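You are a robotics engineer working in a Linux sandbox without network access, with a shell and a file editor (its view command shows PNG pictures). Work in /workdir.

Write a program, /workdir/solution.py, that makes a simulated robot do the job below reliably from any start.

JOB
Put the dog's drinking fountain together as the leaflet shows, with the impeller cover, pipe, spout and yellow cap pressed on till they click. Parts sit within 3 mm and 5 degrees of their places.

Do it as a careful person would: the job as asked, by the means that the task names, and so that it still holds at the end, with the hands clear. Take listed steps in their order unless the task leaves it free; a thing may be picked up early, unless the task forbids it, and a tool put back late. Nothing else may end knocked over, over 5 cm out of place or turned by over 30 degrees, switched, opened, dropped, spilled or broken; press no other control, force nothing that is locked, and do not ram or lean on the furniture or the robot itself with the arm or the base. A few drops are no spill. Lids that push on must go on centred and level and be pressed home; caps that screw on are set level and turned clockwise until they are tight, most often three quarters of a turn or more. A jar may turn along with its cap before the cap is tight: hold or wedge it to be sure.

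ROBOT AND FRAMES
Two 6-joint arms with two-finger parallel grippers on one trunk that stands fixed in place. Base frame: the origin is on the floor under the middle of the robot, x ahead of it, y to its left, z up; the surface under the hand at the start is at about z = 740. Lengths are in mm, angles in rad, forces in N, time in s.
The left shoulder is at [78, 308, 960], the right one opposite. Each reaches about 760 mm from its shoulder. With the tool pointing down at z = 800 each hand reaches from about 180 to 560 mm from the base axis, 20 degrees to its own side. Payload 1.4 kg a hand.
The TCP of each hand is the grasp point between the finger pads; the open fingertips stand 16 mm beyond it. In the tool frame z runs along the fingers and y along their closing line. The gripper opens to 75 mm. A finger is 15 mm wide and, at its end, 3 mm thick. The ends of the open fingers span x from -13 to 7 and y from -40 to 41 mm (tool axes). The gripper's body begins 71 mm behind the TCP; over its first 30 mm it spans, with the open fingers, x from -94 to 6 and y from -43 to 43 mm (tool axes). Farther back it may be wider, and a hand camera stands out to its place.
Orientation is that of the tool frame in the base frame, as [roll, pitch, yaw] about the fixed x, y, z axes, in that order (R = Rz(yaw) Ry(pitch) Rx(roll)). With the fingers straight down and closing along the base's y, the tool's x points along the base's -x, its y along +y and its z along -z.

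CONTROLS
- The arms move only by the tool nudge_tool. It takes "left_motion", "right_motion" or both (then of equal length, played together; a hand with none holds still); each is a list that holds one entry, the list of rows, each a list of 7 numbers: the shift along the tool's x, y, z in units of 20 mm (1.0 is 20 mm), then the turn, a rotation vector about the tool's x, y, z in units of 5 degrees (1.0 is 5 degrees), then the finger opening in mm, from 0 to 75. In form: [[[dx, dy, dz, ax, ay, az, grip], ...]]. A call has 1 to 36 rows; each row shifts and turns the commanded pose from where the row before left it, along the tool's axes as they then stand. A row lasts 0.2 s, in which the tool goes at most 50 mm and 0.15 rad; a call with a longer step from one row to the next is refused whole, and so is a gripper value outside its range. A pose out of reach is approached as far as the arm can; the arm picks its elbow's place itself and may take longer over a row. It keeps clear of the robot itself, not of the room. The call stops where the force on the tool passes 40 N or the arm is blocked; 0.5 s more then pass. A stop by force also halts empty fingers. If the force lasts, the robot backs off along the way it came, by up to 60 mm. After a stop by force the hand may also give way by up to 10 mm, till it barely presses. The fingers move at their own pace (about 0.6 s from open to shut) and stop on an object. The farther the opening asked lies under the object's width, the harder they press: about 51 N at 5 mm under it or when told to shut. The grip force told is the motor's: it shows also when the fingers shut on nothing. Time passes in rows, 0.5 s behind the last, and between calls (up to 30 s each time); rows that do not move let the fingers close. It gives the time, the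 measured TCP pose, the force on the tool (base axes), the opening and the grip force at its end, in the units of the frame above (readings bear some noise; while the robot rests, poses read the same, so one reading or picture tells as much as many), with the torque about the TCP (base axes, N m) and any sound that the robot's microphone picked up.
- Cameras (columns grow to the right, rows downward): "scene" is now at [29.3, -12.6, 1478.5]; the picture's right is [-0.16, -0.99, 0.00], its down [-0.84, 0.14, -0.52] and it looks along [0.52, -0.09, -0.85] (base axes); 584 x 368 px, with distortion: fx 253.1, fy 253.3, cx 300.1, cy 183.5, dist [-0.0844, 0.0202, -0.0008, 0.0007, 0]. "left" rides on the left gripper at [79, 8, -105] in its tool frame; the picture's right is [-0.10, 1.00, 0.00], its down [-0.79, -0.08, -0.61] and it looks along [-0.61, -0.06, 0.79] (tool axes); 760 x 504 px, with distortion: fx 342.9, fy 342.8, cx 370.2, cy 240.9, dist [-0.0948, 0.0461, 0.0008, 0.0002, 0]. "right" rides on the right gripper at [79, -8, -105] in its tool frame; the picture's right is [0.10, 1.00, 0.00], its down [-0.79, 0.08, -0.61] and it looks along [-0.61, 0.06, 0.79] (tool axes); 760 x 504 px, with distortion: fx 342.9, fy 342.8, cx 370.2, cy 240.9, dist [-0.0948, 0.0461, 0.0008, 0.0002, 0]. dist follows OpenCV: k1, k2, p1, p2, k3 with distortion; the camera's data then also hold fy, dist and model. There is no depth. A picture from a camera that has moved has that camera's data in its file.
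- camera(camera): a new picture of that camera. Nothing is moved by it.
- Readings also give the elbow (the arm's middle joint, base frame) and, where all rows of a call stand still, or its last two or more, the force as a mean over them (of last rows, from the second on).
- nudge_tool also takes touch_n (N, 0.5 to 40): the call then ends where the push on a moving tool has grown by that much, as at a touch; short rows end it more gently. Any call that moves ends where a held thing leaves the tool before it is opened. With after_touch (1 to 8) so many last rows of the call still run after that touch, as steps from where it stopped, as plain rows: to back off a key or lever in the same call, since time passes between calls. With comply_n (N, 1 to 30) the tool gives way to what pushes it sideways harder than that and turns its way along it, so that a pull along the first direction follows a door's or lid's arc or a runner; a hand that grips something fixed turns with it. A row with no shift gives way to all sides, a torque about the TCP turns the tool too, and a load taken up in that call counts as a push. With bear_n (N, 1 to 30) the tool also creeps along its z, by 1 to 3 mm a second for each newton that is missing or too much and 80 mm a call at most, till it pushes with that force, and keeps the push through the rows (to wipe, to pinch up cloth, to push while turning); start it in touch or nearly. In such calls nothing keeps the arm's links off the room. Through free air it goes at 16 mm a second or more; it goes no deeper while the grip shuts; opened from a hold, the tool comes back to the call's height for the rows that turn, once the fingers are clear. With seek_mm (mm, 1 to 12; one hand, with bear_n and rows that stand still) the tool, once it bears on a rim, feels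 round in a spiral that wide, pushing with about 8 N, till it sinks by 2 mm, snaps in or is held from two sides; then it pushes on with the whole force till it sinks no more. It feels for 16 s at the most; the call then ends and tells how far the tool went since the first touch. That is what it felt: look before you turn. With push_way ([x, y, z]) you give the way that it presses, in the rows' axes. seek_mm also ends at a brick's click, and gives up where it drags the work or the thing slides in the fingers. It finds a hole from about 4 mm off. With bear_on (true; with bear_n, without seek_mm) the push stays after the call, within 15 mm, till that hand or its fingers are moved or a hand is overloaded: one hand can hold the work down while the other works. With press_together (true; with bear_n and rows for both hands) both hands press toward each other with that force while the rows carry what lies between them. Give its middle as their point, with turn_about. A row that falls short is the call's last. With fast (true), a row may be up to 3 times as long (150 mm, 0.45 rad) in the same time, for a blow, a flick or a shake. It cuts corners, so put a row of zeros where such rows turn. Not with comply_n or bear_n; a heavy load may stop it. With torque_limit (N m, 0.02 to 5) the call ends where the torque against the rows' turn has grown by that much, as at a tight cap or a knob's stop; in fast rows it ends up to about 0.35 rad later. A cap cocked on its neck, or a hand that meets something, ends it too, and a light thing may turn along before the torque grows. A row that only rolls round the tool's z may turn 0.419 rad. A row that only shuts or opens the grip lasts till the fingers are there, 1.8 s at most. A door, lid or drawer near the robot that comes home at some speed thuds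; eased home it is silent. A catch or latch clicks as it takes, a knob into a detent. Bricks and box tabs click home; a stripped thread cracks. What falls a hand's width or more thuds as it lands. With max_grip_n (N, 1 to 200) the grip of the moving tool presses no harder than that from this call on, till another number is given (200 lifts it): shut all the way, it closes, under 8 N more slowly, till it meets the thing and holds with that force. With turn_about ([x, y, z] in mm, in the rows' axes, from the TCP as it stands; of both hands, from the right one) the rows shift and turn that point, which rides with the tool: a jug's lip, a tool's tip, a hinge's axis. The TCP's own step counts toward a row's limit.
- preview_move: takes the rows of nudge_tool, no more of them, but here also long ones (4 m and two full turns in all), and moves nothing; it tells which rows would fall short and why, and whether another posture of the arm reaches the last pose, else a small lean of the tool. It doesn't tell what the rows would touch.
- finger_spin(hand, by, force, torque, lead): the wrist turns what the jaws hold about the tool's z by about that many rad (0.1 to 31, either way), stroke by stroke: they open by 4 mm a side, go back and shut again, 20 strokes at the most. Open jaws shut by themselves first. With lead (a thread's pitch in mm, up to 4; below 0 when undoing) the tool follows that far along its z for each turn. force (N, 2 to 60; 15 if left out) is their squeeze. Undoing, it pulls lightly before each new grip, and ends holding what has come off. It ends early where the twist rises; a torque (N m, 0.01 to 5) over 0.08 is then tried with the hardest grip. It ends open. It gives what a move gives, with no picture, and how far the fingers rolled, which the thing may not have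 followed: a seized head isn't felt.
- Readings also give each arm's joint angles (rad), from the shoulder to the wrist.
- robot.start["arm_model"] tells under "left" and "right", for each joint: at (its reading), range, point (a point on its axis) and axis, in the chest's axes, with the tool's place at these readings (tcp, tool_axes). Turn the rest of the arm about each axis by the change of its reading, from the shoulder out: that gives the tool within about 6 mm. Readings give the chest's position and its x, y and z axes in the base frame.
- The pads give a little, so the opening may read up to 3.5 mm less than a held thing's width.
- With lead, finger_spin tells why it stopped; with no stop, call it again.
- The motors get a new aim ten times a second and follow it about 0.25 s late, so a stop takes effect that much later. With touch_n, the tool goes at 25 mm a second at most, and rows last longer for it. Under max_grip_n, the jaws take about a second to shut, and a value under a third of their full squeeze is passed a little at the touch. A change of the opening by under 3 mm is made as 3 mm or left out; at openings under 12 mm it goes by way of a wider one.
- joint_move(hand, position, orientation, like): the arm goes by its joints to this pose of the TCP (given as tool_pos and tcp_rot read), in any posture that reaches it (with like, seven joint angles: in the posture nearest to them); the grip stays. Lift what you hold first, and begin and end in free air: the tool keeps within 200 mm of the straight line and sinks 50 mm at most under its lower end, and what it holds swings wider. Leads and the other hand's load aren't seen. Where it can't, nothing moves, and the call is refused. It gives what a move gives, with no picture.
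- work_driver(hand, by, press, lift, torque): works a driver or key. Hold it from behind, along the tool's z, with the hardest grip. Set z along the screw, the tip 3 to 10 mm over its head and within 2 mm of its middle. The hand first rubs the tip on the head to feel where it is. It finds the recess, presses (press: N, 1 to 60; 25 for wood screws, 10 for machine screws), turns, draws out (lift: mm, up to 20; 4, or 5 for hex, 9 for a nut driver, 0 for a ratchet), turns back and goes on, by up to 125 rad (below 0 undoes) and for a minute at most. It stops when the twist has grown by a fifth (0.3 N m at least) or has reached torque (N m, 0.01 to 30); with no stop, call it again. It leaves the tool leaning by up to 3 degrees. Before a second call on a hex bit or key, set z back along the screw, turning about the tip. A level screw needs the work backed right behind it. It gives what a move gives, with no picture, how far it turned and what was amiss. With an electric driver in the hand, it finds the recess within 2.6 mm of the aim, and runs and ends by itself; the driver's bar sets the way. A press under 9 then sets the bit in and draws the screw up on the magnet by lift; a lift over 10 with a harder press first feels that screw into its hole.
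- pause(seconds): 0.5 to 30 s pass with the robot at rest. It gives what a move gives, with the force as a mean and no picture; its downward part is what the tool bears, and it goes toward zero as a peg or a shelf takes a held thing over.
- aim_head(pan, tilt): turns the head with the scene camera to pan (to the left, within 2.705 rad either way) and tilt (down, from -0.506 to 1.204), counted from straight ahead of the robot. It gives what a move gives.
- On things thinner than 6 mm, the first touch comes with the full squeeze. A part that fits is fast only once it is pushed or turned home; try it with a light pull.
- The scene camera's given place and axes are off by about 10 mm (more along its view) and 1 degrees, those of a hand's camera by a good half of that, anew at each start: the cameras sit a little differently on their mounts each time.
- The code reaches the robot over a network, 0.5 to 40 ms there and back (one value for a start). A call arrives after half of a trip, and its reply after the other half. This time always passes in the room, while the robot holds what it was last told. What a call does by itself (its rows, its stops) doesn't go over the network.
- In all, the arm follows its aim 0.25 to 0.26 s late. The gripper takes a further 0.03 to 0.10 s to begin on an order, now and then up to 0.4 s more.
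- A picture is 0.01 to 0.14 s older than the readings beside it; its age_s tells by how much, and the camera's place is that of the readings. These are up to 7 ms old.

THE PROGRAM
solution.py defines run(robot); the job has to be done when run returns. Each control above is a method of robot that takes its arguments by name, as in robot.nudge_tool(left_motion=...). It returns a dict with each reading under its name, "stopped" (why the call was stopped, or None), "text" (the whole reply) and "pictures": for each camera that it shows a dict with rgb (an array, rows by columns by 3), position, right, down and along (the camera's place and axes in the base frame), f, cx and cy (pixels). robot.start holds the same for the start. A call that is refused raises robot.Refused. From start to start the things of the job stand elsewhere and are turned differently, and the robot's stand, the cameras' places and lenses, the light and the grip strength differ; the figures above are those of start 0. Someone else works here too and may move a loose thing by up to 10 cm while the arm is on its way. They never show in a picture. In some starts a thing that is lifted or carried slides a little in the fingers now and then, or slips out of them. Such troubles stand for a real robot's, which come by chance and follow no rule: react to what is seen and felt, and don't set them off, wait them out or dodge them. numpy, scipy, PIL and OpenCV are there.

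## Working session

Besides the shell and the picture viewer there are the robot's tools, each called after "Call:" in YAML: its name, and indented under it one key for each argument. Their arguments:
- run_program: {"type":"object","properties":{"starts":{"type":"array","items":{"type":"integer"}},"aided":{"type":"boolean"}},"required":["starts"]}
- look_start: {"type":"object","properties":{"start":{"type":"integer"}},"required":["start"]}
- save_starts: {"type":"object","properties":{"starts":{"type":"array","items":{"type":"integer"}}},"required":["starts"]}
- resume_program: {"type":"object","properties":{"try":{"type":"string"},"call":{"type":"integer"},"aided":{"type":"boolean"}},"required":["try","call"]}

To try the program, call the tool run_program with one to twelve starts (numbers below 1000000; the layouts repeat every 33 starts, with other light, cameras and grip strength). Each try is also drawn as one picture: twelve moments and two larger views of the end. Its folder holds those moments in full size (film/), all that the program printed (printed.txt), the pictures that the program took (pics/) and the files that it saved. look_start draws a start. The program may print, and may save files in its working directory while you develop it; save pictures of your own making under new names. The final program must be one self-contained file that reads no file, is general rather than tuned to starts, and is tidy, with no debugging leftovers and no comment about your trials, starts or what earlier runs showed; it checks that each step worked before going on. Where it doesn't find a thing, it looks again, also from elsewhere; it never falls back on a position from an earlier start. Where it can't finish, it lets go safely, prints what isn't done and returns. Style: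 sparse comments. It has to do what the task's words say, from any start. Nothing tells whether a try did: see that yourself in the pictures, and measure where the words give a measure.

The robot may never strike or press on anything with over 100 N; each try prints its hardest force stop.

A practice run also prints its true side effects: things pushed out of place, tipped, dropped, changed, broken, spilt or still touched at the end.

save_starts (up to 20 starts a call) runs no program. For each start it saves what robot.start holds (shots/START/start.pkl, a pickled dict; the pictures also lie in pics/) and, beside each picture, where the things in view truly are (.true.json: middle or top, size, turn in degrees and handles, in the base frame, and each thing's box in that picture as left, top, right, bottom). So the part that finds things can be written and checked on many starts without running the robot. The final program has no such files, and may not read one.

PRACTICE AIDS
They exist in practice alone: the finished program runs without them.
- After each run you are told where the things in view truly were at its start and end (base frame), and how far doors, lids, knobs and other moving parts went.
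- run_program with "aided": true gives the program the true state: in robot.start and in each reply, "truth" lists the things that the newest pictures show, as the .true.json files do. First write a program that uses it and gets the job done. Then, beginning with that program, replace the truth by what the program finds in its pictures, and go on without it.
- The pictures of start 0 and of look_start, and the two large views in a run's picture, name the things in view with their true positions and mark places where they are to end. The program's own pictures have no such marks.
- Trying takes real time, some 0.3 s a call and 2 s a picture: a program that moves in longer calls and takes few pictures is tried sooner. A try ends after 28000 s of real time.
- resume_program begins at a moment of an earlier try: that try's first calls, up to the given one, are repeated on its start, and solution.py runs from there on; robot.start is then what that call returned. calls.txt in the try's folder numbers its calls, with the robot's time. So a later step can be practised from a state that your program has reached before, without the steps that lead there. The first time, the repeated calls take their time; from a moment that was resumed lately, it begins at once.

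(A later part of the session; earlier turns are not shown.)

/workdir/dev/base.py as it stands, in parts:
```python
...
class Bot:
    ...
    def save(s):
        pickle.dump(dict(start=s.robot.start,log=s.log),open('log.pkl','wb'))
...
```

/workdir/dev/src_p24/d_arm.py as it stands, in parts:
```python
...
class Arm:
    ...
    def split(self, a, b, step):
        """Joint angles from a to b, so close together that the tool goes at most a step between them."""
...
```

```bash
cd /workdir && cp solution.py dev/final_p24.py && bash dev/build.sh && cat dev/seg.sh && cat src/g_plan.py
```

```text
2135 solution.py
#!/bin/bash
# seg.sh run from# to# [width]
grep -v '^  File\|^    ' /workdir/runs/$1/log.txt | sed 's/  */ /g;s/\[ /[/g;s/ \]/]/g' | awk -v a=$2 -v b=$3 '{if(match($0,/#[0-9]+/)){n=substr($0,RSTART+1,RLENGTH-1)+0}} n>=a&&n<=b' | sed 's/ | .*//' | cut -c1-${4:-170}


# ---------------------------------------------------------------- planning

class Step:
    """How a part goes on: onto which host, how high on it, over what stroke, and how hard it is held and pushed.

    top is the radius and height at which fingertips can press on it; short is how far above its seat it is let go;
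    a part that threads slides down the pipe."""

    def __init__(self, host, height, stroke, force, push, top, clicks=False, short=0., threads=False):
        self.host, self.height, self.stroke, self.force, self.push = host, height, stroke, force, push
        self.top, self.clicks, self.short, self.threads = top, clicks, short, threads
        self.tight = push > 7


STEPS = {
    MOTOR: Step(BASIN, 8., 9, 40, 17, (15.5, 23.7)),
    IMPELLER: Step(MOTOR, 10., 18, 20, 12, (3, 28)),
    COVER: Step(MOTOR, 24.3, 7, 50, 17, (9.5, 19), clicks=True),
    RING: Step(COVER, -.5, 19, 8, 7, (21, 24), short=12.),
    PIPE: Step(COVER, 19., 12, 50, 17, (5.8, 77), clicks=True),
    PLATE: Step(BASIN, 66., 62, 50, 7, (19, 3.8), threads=True),
    FILTER: Step(PLATE, 3.8, 6, 25, 17, (16, 18)),
    DISH: Step(BASIN, 86., 42, 50, 7, (22, 8.2), threads=True),
    SPOUT: Step(PIPE, 64.7, 12, 50, 17, (9, 19.8), clicks=True),
    CAP: Step(SPOUT, 20., 8, 50, 17, (3, 16), clicks=True),
}


class Move:
    """One pick and one set-down: the hand, its pose on the part, and the spot unless it is the part's seat."""

    def __init__(self, cost=np.inf, hand=None, grasp=None, spot=None):
        self.cost, self.hand, self.grasp, self.spot = cost, hand, grasp, spot

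    def __lt__(self, other):
        return self.cost < other.cost


class Planner:
    SPINS = np.array([turn(2, a) for a in np.arange(24) * np.pi / 12])
    LEANS = np.array([0, 7, 14, 21, 28, 35, 42, 49, -10, -20, -30]) * DEG
    ODD_LEANS = np.outer([42, 49, 56, 63, 75, 90, 105, 120, 135, 143, 151], [1, -1]).ravel() * DEG
    RELAY, SLACKS = 1.2, (1.5, 3.5, 6.)

    def __init__(self, scene):
        self.scene, self.slack = scene, self.SLACKS[0]

    @staticmethod
    def opening(shape, gap):
        return min(2 * (shape.grip[0] + gap), 75)

    @staticmethod
    def grasp(shape, lean, depth=None):
        """The tool's pose on a part, leaning by so much from its axis, with the pads on its band."""
        _, low, high = shape.grip
        R = turn(1, -lean)[:3, :3] @ DOWN
        depth = depth or min((high - low) / 2, 8)
        tips = [R[2] @ [x, 0, depth] for x in (-6, 7)]
        z = low - min(tips) if abs(lean) < 65 * DEG else min((low + high) / 2, shape.height - 3.5 - max(tips))
        return frame(R, UP * z + R @ [0, 0, depth - TIP])

    def clearance(self, T, width, skip=None):
        """By how much the hand keeps its least margins at T, and by how much it misses comfortable ones."""
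        points = hand_points(round(width))
        X, far = app(T, points), norm(points - [0, 0, TIP]).clip(0, 130)
        gap = np.minimum(X[:, 2] - TABLE, 25)
        if self.scene.leaflet is not None:
            gap = np.minimum(gap, LEAFLET.distance(app(inv(self.scene.leaflet), X)) - .07 * far)
        for body in self.scene.bodies():
            near = norm(X - body.centre) < body.shape.reach + 15
            near &= X[:, 2] < body.centre[2] + min(body.shape.reach, 60) + 15
            if body is not skip and near.any():
                gap[near] = np.minimum(gap[near], body.shape.distance(app(inv(body.T), X[near])))
        return (gap - 1.2 - .03 * far).min(), (1 + .1 * far - gap).max().clip(0)

    def best(self, hand, T, grasp, width, rise, skip=None):
        """The cheapest turn of a grasp about the axis of a part at T: cost and grasp."""
        tool = self.scene.tools[hand]
        held = skip is not None and skip.parent is tool
        grasps = turn(2, np.arctan2(T[2, 1], T[2, 0])) @ self.SPINS @ grasp
        poses = T @ grasps
        q, room = tool.joints(poses)
        room = np.minimum(room, tool.joints(shift(0, 0, rise) @ poses)[1] + .02)
        costs = 8 * (.16 - room).clip(0) + 1.2 * abs(q[:, 4] - np.pi / 2) + .2 * abs(q[:, 5]) ** 2 + abs(poses[:, 2, 1])
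        costs[(room < .04 - .025 * held) | (poses[:, 2, 2] > -.5)] = np.inf
        found = np.inf, None
        for k in np.argsort(costs):
            if costs[k] >= found[0]:
                break
            clear, tight = self.clearance(poses[k], width, skip)
            cost = costs[k] + .12 * tight + 2 * max(-clear, 0)
            if cost < found[0] and clear > -self.slack - 2 * held:
                found = cost, grasps[k]
        return found

    def host(self, part):
        return next(body for body in self.scene.bodies() if body.shape is STEPS[part.shape].host)

    def seat(self, part):
        """Where the part belongs."""
        host, x = self.host(part), 0.
        if part.shape is FILTER:
            taken = [other.local[0, 3] for other in self.scene.parts if other.parent is host and other is not part]
            x = -np.sign(taken[0]) * SEAT_OFFSET if taken else SEAT_OFFSET
        return aligned(host.T @ shift(x, 0, STEPS[part.shape].height))

    def setting(self, hand, part, spot, grasp):
        """Cost and grasp for setting a part down on a spot, or on its seat."""
        step = STEPS[part.shape]
        T, rise = (shift(0, 0, step.short) @ self.seat(part), step.stroke + 14) if spot is None else (spot, 25)
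        cost, turned = self.best(hand, T, grasp, self.opening(part.shape, 4), rise, part)
        return cost + 1.5 * (spot is None and step.clicks) * (np.pi - tilt(grasp)), turned

    def leg(self, part, grasps, goals, known):
        """The best move from where the part is to one of the goals (cost, spot); known keeps each grasp's best goal."""
        best = Move()
        for k, (cost, hand, grasp) in enumerate(grasps):
            cost += .4 * part.tried[hand, round(grasp[2, 2], 2)]
            if cost < best.cost and goals:
                taking, turned = self.best(hand, part.T, grasp, self.opening(part.shape, 6), 35)
                if cost + taking < best.cost:
                    if k not in known:
                        known[k] = min(Move(extra + self.setting(hand, part, spot, grasp)[0], spot=spot)
                                       for extra, spot in goals)
                    best = min(best, Move(cost + taking + known[k].cost, hand, turned, known[k].spot))
        return best

    def first_leg(self, part, grasps, goals, stops):
        """The first move toward a goal: straight there, or by a stop (how it will rest, and goals that lead there)."""
        known, here, between_goals = {}, part.local, []
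        direct = self.leg(part, grasps, goals, known)
        if direct.cost < self.RELAY + .4:
            return direct
        for part.local, ways in stops:
            rest = self.RELAY + self.leg(part, grasps, goals, known).cost
            between_goals += [(rest + extra, spot) for extra, spot in ways if rest < direct.cost]
        part.local = here
        return min(direct, self.leg(part, grasps, between_goals, {}))

    def spots(self, part, reach):
        """Free level places, best first, for arms that each want it within some reach."""
        scene, radius = self.scene, part.shape.radius
        xy = scene.GRID[::3, ::3][scene.firm[::3, ::3]]
        ring = part.shape.drum()[:16, :2] / radius
        floor, inner = scene.floor(xy), scene.floor(xy[:, None] + ring * (min(radius, 30) + 10))
        level = (inner == floor[:, None]).all(1) & (scene.floor(xy[:, None] + ring * (radius + 8)).max(1) == floor)
        room = np.min([norm(xy - other.centre[:2]) - other.shape.radius - radius for other in scene.bodies()
                       if other is not part and other.shape is not BOARD], 0)
        cost = (60 - room).clip(0) * .6 + .01 * norm(xy - scene.basin.T[:2, 3])
        for hand, (near, far) in reach.items():
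            distance = norm(xy - scene.tools[hand].chain.base)
            cost += (distance - far).clip(0) + (near - distance).clip(0)
        cost[~level | (room < 14)] = np.inf
        while np.isfinite(cost).any():
            yield xy[cost.argmin()]
            cost[norm(xy - xy[cost.argmin()]) < 45] = np.inf

    def plan(self, part):
        """The next move for a loose part, with the hand's margins cut only as far as need be."""
        for self.slack in self.SLACKS:
            move = self.righting(part) if tilt(part.T) > 40 * DEG else self.carrying(part)
            if move.hand:
                break
        return move

    def carrying(self, part):
        """A move that takes a standing part to its seat, or to where the other arm reaches it."""
        shape = part.shape
        grasps = [(max(lean, -1.5 * lean), hand, self.grasp(shape, lean)) for hand in HANDS for lean in self.LEANS]
        spots = [shape.resting(xy, self.scene.floor(xy))
                 for xy in islice(self.spots(part, {hand: (250, 440) for hand in HANDS}), 5)]
        return self.first_leg(part, grasps, [(0, None)], [(spot, [(0, spot)]) for spot in spots])

    def tamping(self, part):
        """The hand, and its pose on an upright part, that presses on it best with the fingertips."""
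        (radius, height), moves = STEPS[part.shape].top, []
        for lean in self.LEANS:
            R = turn(1, -lean)[:3, :3] @ DOWN
            touch = frame(R, UP * height - R @ [.5 - np.clip(60 * R[2, 0], -6.5, 6.5), 0, TIP])
            for hand in HANDS:
                cost, turned = self.best(hand, aligned(part.T), touch, 2 * radius, 20, part)
                moves.append(Move(cost + 3 * abs(lean), hand, turned))
        return min(moves)

    def nearest(self, part):
        return min(HANDS, key=lambda hand: norm(part.T[:2, 3] - self.scene.tools[hand].chain.base))

    def refuge(self, hand, part):
        """A spot on which the hand can set its load down, upright or else as it hangs."""
        for R in (np.eye(3), part.T[:3, :3]):
            for xy in islice(self.spots(part, {hand: (280, 420)}), 8):
                spot = part.shape.resting(xy, self.scene.floor(xy), R)
                if self.setting(hand, part, spot, inv(part.local))[1] is not None:
                    return spot
        raise Trouble('there is no room to set it down')

    def righting(self, part):
        """A move that sets a fallen part upright, or lays it so that the next can; let go askew, it tips further."""
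        shape, hand, profile = part.shape, self.nearest(part), part.shape.lathes[0].a
        depths, across = ((0, 4.5), (1, 1.5)), shift(*shape.middle) @ turn(1, -np.pi / 2)
        grasps = [(cost, hand, self.grasp(shape, lean, depth)) for cost, depth in depths for lean in self.ODD_LEANS]
        if shape.height < 2 * shape.grip[0] and not shape.soft:  # a short part can also be taken by its ends
            grasps += [(cost + 2.5, hand, across @ shift(0, 0, depth - TIP) @ turn(2, side * np.pi / 2))
                       for cost, depth in depths for side in (1, -1)]
        places, yaws = list(islice(self.spots(part, {hand: (330, 410)}), 3)), np.arange(12) * np.pi / 6
        slack = .5 * np.arctan2(profile[profile[:, 1] < 1, 0].max(), shape.height / 2)

        def spot(xy, yaw, angle):
            return shape.resting(xy, self.scene.floor(xy), (turn(2, yaw) @ turn(1, angle))[:3, :3])
        goals = [(f, spot(xy, yaw, f * slack)) for xy in places for f in (0, .5, 1) for yaw in yaws[:12 if f else 1]]
        stops = [(spot(xy, yaw, shape.lying), [(f, spot(xy, yaw, shape.lying + f * 20 * DEG)) for f in (0, .5, 1)])
                 for xy in places[:2] for yaw in yaws]
        return self.first_leg(part, grasps, goals, stops)

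    def viewpoint(self, hand, xy, height, lean, heading=0.):
        away = xy - self.scene.tools[hand].chain.base
        return pointing([*xy, TABLE + height], .6 * np.arctan2(away[1], away[0]) + heading, lean * DEG)

    def vantage(self, hand, X):
        """A pose from which the hand's camera has a near view of a point, clear of the fingers."""
        tool, mount = self.scene.tools[hand], self.scene.cameras[hand].local

        def flaw(T):
            T = tool.truly(self.route(hand, T)[-1])
            x, y, z = app(inv(T @ mount), X)
            return np.hypot(x, y + .25 * z) / max(z, 1) + z / 600 + 3 * max(.15 - tool.joints(T)[1], 0)
        stands = [(X[:2] + back * unit(tool.chain.base - X[:2]), lean)
                  for back, lean in ((50, 5), (130, 20), (15, -5), (-20, -15), (-70, -30))]
        return min((self.viewpoint(hand, xy, 150, lean, heading) for xy, lean in stands for heading in (0, .6, -.6)),
                   key=flaw)

    def raised(self, hand, T, z):
        """Joint angles that put the hand about over T at height z, drawn in or out as far as need be."""
        tool = self.scene.tools[hand]
        inward = unit(np.r_[tool.chain.base - T[:2, 3], 0])
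        q, room = tool.joints(np.array([shift(*(inward * d + UP * (z - T[2, 3]))) @ T
                                        for d in sorted(range(-63, 140, 7), key=abs)]))
        free = np.flatnonzero(room > .02)
        q = q[free[0] if len(free) else room.argmax()]
        return q.clip(tool.chain.limits[:, 0] + .02, tool.chain.limits[:, 1] - .02)

    def route(self, hand, T, load=None):
        """Joint angles that lead over everything on the table, to above T."""
        tool, bodies = self.scene.tools[hand], self.scene.bodies()
        top = max([TABLE + 92] + [app(body.T, body.shape.drum())[:, 2].max() for body in bodies
                                  if body.shape is not BOARD and body is not load])
        points = np.vstack([hand_points(75), *([app(load.local, load.shape.drum())] if load else [])])
        z = top + 28 - min((points @ pose[2, :3]).min() for pose in (tool.T, T))
        first, last = self.raised(hand, tool.T, max(z, tool.T[2, 3])), self.raised(hand, T, max(z, T[2, 3]))
        path = list(np.linspace(first, last, 2 + int(abs(last - first)[1:3].max() / .3)))
        for i, q in enumerate(path[1:-1], 1):
            pose = tool.truly(q)
            path[i] = self.raised(hand, pose, max(pose[2, 3], top + 28 - (points @ pose[2, :3]).min()))
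        return path
```

Call:
run_program:
  starts: [1044]
  aided: false

```text
start 1044: the program ran to its end; ended at 505 s after 488 calls; force stops 0; side effects: none; picture: runs/057_start1044/film.png
truly, at the start (base frame, mm): fountain basin middle [530.0, -78.0, 786.0], turned -93.0 degrees; pump motor middle [467.0, 170.0, 763.0], turned -2.0 degrees; pump impeller middle [452.0, 70.0, 763.0], turned 101.0 degrees; foam ring middle [394.0, -271.0, 761.0], turned -53.0 degrees; filter plate middle [587.0, 300.0, 761.0], turned -94.0 degrees; carbon filter middle [385.0, 344.0, 755.0], turned 51.0 degrees; carbon filter middle [385.0, 200.0, 758.0], turned -91.0 degrees; drinking dish middle [551.0, -501.0, 760.0], turned -122.0 degrees; impeller cover middle [527.0, 137.0, 764.0], turned 65.0 degrees; riser pipe middle [584.0, 88.0, 788.0], turned -91.0 degrees; dome spout middle [552.0, -265.0, 763.0], turned -143.0 degrees; spout cap middle [376.0, -445.0, 757.0], turned 35.0 degrees; drying board middle [475.0, -394.0, 744.0], turned -85.0 degrees; drying board middle [485.0, 199.0, 744.0], turned -91.0 degrees
truly, at the end (base frame, mm): fountain basin middle [530.0, -78.0, 786.0], turned -93.0 degrees; filter plate middle [531.0, -79.0, 818.0], turned -138.0 degrees; carbon filter middle [493.0, -114.0, 819.0], turned -38.0 degrees; carbon filter middle [570.0, -43.0, 819.0], turned -114.0 degrees; drinking dish middle [531.0, -79.0, 839.0], turned -68.0 degrees; riser pipe middle [531.0, -78.0, 830.0], turned -99.0 degrees; dome spout middle [531.0, -78.0, 870.0], turned -116.0 degrees; spout cap middle [531.0, -78.0, 884.0], turned 81.0 degrees; drying board middle [475.0, -394.0, 744.0], turned -85.0 degrees; drying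 board middle [485.0, 199.0, 744.0], turned -91.0 degrees
```

```bash
cd /workdir && ls runs/057_start1044; wc -l runs/057_start1044/solution.py solution.py; cat dev/t101.py | head -40; ls runs/056_start1044/pics | grep png | tr '\n' ' '; sed -n 200,300p runs/056_start1044/calls.txt | awk '{printf "%s:%s:%s ", $1,$2,substr($4,1,3)}'
```

```text
calls.pkl
calls.txt
film
film.png
log.txt
pics
printed.txt
solution.py
  2135 runs/057_start1044/solution.py
  2135 solution.py
  4270 total
from lib import *
d=sys.argv[1];a,b=int(sys.argv[2]),int(sys.argv[3])
s=int(d.split('start')[-1])
st=pickle.load(open(f'/workdir/shots/{s%33}/start.pkl','rb'));M={}
for h in HANDS:
    M[h]=inv(tool(st,h))@View(st['pictures'][h]).T
for f in sorted(glob.glob(d+'/pics/*.json')):
    n=int(os.path.basename(f).split('_')[0]);h=f[:-5].split('_')[-1]
    if h not in HANDS or not a<=n<=b:continue
    p=json.load(open(f));T=frame(Rotation.from_matrix(np.c_[p['right'],p['down'],p['along']]).as_matrix(),p['position'])@inv(M[h])
    q,room=Chain(st,h).ik(T)
    print(n,h[0],T[:3,3].round(0),'lean %.0f'%(180-tilt(T)/DEG),q,'%.2f'%room)
000_left.png 000_right.png 000_scene.png 004_right.png 008_right.png 010_right.png 014_right.png 020_left.png 023_left.png 025_left.png 031_left.png 035_left.png 037_left.png 039_left.png 043_left.png 050_left.png 057_left.png 064_right.png 066_right.png 068_right.png 070_right.png 074_right.png 077_right.png 080_right.png 082_right.png 084_right.png 086_right.png 092_right.png 095_right.png 098_right.png 100_right.png 102_right.png 104_right.png 108_right.png 112_right.png 115_right.png 117_right.png 119_right.png 121_right.png 123_right.png 129_right.png 132_right.png 137_left.png 139_left.png 142_left.png 144_left.png 148_left.png 151_left.png 154_left.png 156_left.png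 158_left.png 160_left.png 166_left.png 169_left.png 176_right.png 178_right.png 180_right.png 188_right.png 191_right.png 193_right.png 195_right.png 199_right.png 202_right.png 204_right.png 206_right.png 208_right.png 211_right.png 213_right.png 219_right.png 221_right.png 224_right.png 227_right.png 231_right.png 234_right.png 238_right.png 240_right.png 245_right.png 247_right.png 251_right.png 254_right.png 258_right.png 260_right.png 265_right.png 267_right.png 271_right.png 274_right.png 278_right.png 280_right.png 285_right.png 287_right.png 291_right.png 293_right.png 298_right.png 300_right.png 304_right.png 306_right.png 311_right.png 313_right.png 317_right.png 319_right.png 324_right.png 326_right.png 330_right.png 200:234.9:pau 201:235.0:cam 202:239.2:pau 203:240.6:nud 204:241.6:nud 205:241.6:cam 206:244.3:nud 207:244.3:cam 208:249.3:pau 209:250.7:nud 210:251.7:nud 211:251.7:cam 212:255.4:nud 213:255.4:cam 214:260.5:pau 215:261.8:nud 216:262.8:nud 217:262.9:cam 218:266.3:nud 219:266.3:cam 220:271.5:pau 221:272.8:nud 222:273.8:nud 223:273.8:cam 224:277.3:nud 225:277.3:cam 226:282.4:pau 227:283.7:nud 228:284.7:nud 229:284.7:cam 230:288.3:nud 231:288.4:cam 232:293.4:pau 233:294.7:nud 234:295.7:nud 235:295.7:cam 236:299.4:nud 237:299.5:cam 238:304.8:pau 239:306.1:nud 240:307.1:nud 241:307.1:cam 242:310.8:nud 243:310.8:cam 244:315.9:pau 245:317.3:nud 246:318.2:nud 247:318.3:cam 248:322.0:nud 249:322.1:cam 250:327.3:pau 251:328.6:nud 252:329.6:nud 253:329.6:cam 254:333.1:nud 255:333.2:cam 256:338.1:pau 257:339.5:nud 258:340.5:nud 259:340.5:cam 260:344.1:nud 261:344.1:cam 262:349.3:pau 263:350.6:nud 264:351.6:nud 265:351.7:cam 266:355.3:nud 267:355.3:cam 268:360.7:pau 269:362.1:nud 270:363.2:nud 271:363.3:cam 272:366.9:nud 273:367.0:cam 274:372.5:pau 275:373.9:nud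 276:374.9:nud 277:374.9:cam 278:378.9:nud 279:378.9:cam 280:384.2:pau 281:385.5:nud 282:386.6:nud 283:386.6:cam 284:390.5:nud 285:390.5:cam 286:395.9:pau 287:397.2:nud 288:398.2:nud 289:398.3:cam 290:402.1:nud 291:402.1:cam 292:407.4:pau 293:408.8:nud 294:409.8:nud 295:409.8:cam 296:413.5:nud 
```

```bash
cd /workdir && cat > /tmp/mont.py <<'E'
import sys,glob,os
from PIL import Image,ImageDraw
d=sys.argv[1];a,b=int(sys.argv[2]),int(sys.argv[3]);out=sys.argv[4]
fs=[f for f in sorted(glob.glob(d+'/pics/*.png')) if a<=int(os.path.basename(f).split('_')[0])<=b]
W,H=380,252;n=4;m=(len(fs)+n-1)//n
im=Image.new('RGB',(W*n,H*m))
for i,f in enumerate(fs):
    p=Image.open(f).convert('RGB').resize((W,H));ImageDraw.Draw(p).text((3,3),os.path.basename(f),fill=(255,255,0));im.paste(p,(i%n*W,i//n*H))
im.save(out)
E
python /tmp/mont.py runs/056_start1044 176 238 /tmp/m1.png
```

```text
(no output)
```

View /tmp/m1.png

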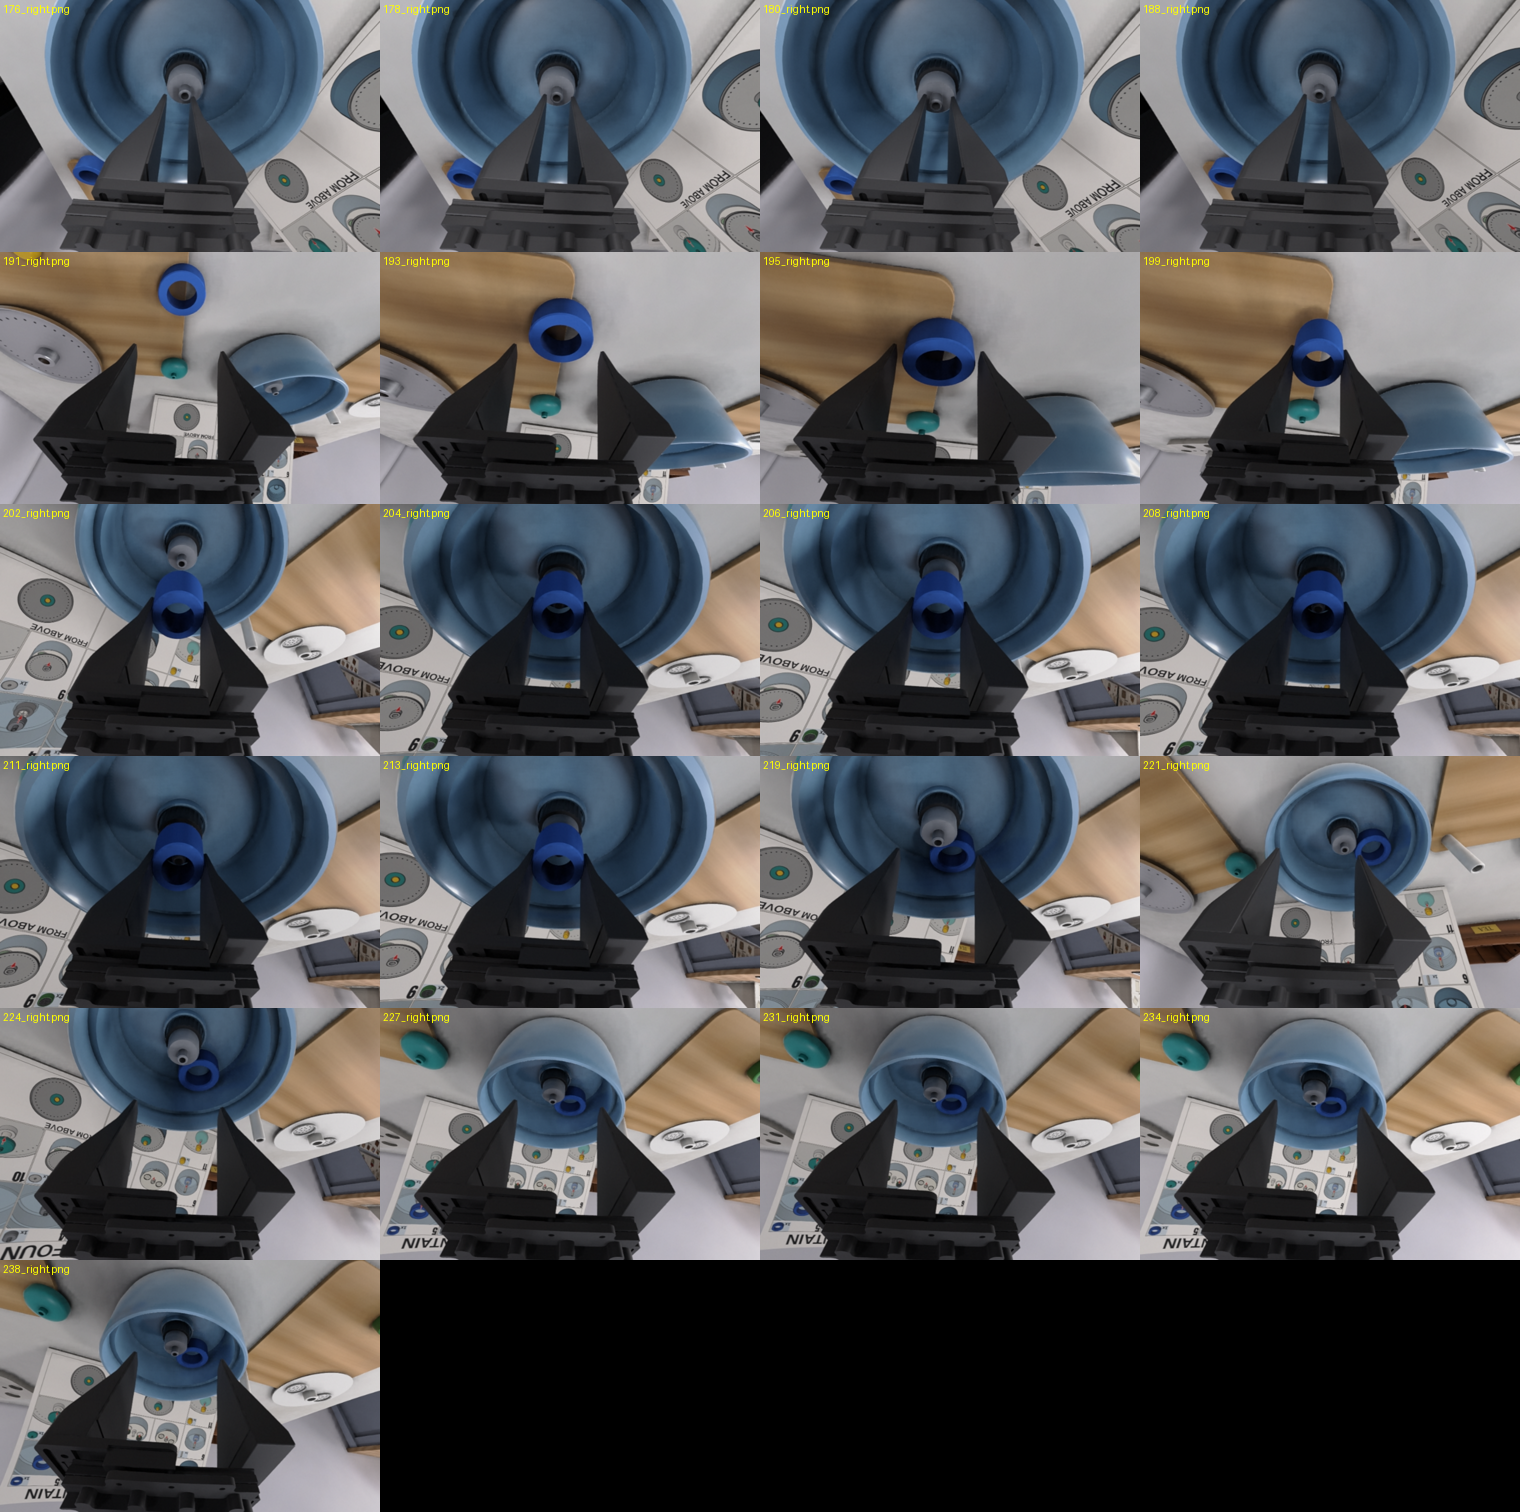

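```bash
cd /workdir && OMP_NUM_THREADS=1 python dev/t101.py runs/056_start1044 190 225; grep -n "foam" runs/057_start1044/log.txt | sed 's/  */ /g' | cut -c1-200 | sed -n 1,60p; python - <<'E'
from PIL import Image
fs=['204','206','208','211','213','219']
im=Image.new('RGB',(3*500,2*500))
for i,f in enumerate(fs):
    im.paste(Image.open(f'/workdir/runs/056_start1044/pics/{f}_right.png').crop((260,70,460,270)).resize((500,500),Image.LANCZOS).point(lambda v:int(255*(v/255)**.6)),(i%3*500,i//3*500))
im.save('/tmp/m2.png')
E
```

```text
191 r [ 395. -270.  883.] lean 17 [ 0.11  0.21  1.97  0.67  1.61 -0.03] 0.68
193 r [ 396. -272.  802.] lean 17 [ 0.1   0.37  2.14  0.34  1.59 -0.11] 0.52
195 r [ 395. -271.  774.] lean 17 [ 0.1   0.45  2.17  0.24  1.58 -0.11] 0.47
199 r [ 396. -271.  795.] lean 16 [ 0.1   0.39  2.13  0.33  1.58 -0.11] 0.51
202 r [530. -73. 885.] lean 16 [ 0.46  1.04  0.64  1.18  1.58 -0.1 ] 0.05
204 r [531. -75. 824.] lean 16 [ 0.46  1.04  0.88  0.95  1.57 -0.11] 0.17
206 r [534. -72. 829.] lean 17 [ 0.46  1.04  0.87  0.95  1.57 -0.12] 0.16
208 r [531. -75. 819.] lean 16 [ 0.46  1.03  0.91  0.91  1.57 -0.12] 0.18
211 r [531. -75. 818.] lean 16 [ 0.46  1.03  0.91  0.91  1.57 -0.12] 0.19
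213 r [534. -73. 825.] lean 17 [ 0.46  1.02  0.91  0.91  1.57 -0.13] 0.18
219 r [533. -71. 837.] lean 17 [ 0.46  1.02  0.86  0.97  1.56 -0.12] 0.16
221 r [483. -95. 893.] lean 7 [0.42 0.89 0.88 1.26 1.63 0.67] 0.17
224 r [530. -73. 885.] lean 24 [ 0.46  0.83  1.05  0.86  1.61 -0.03] 0.25
99:== foam ring #162 t181
```

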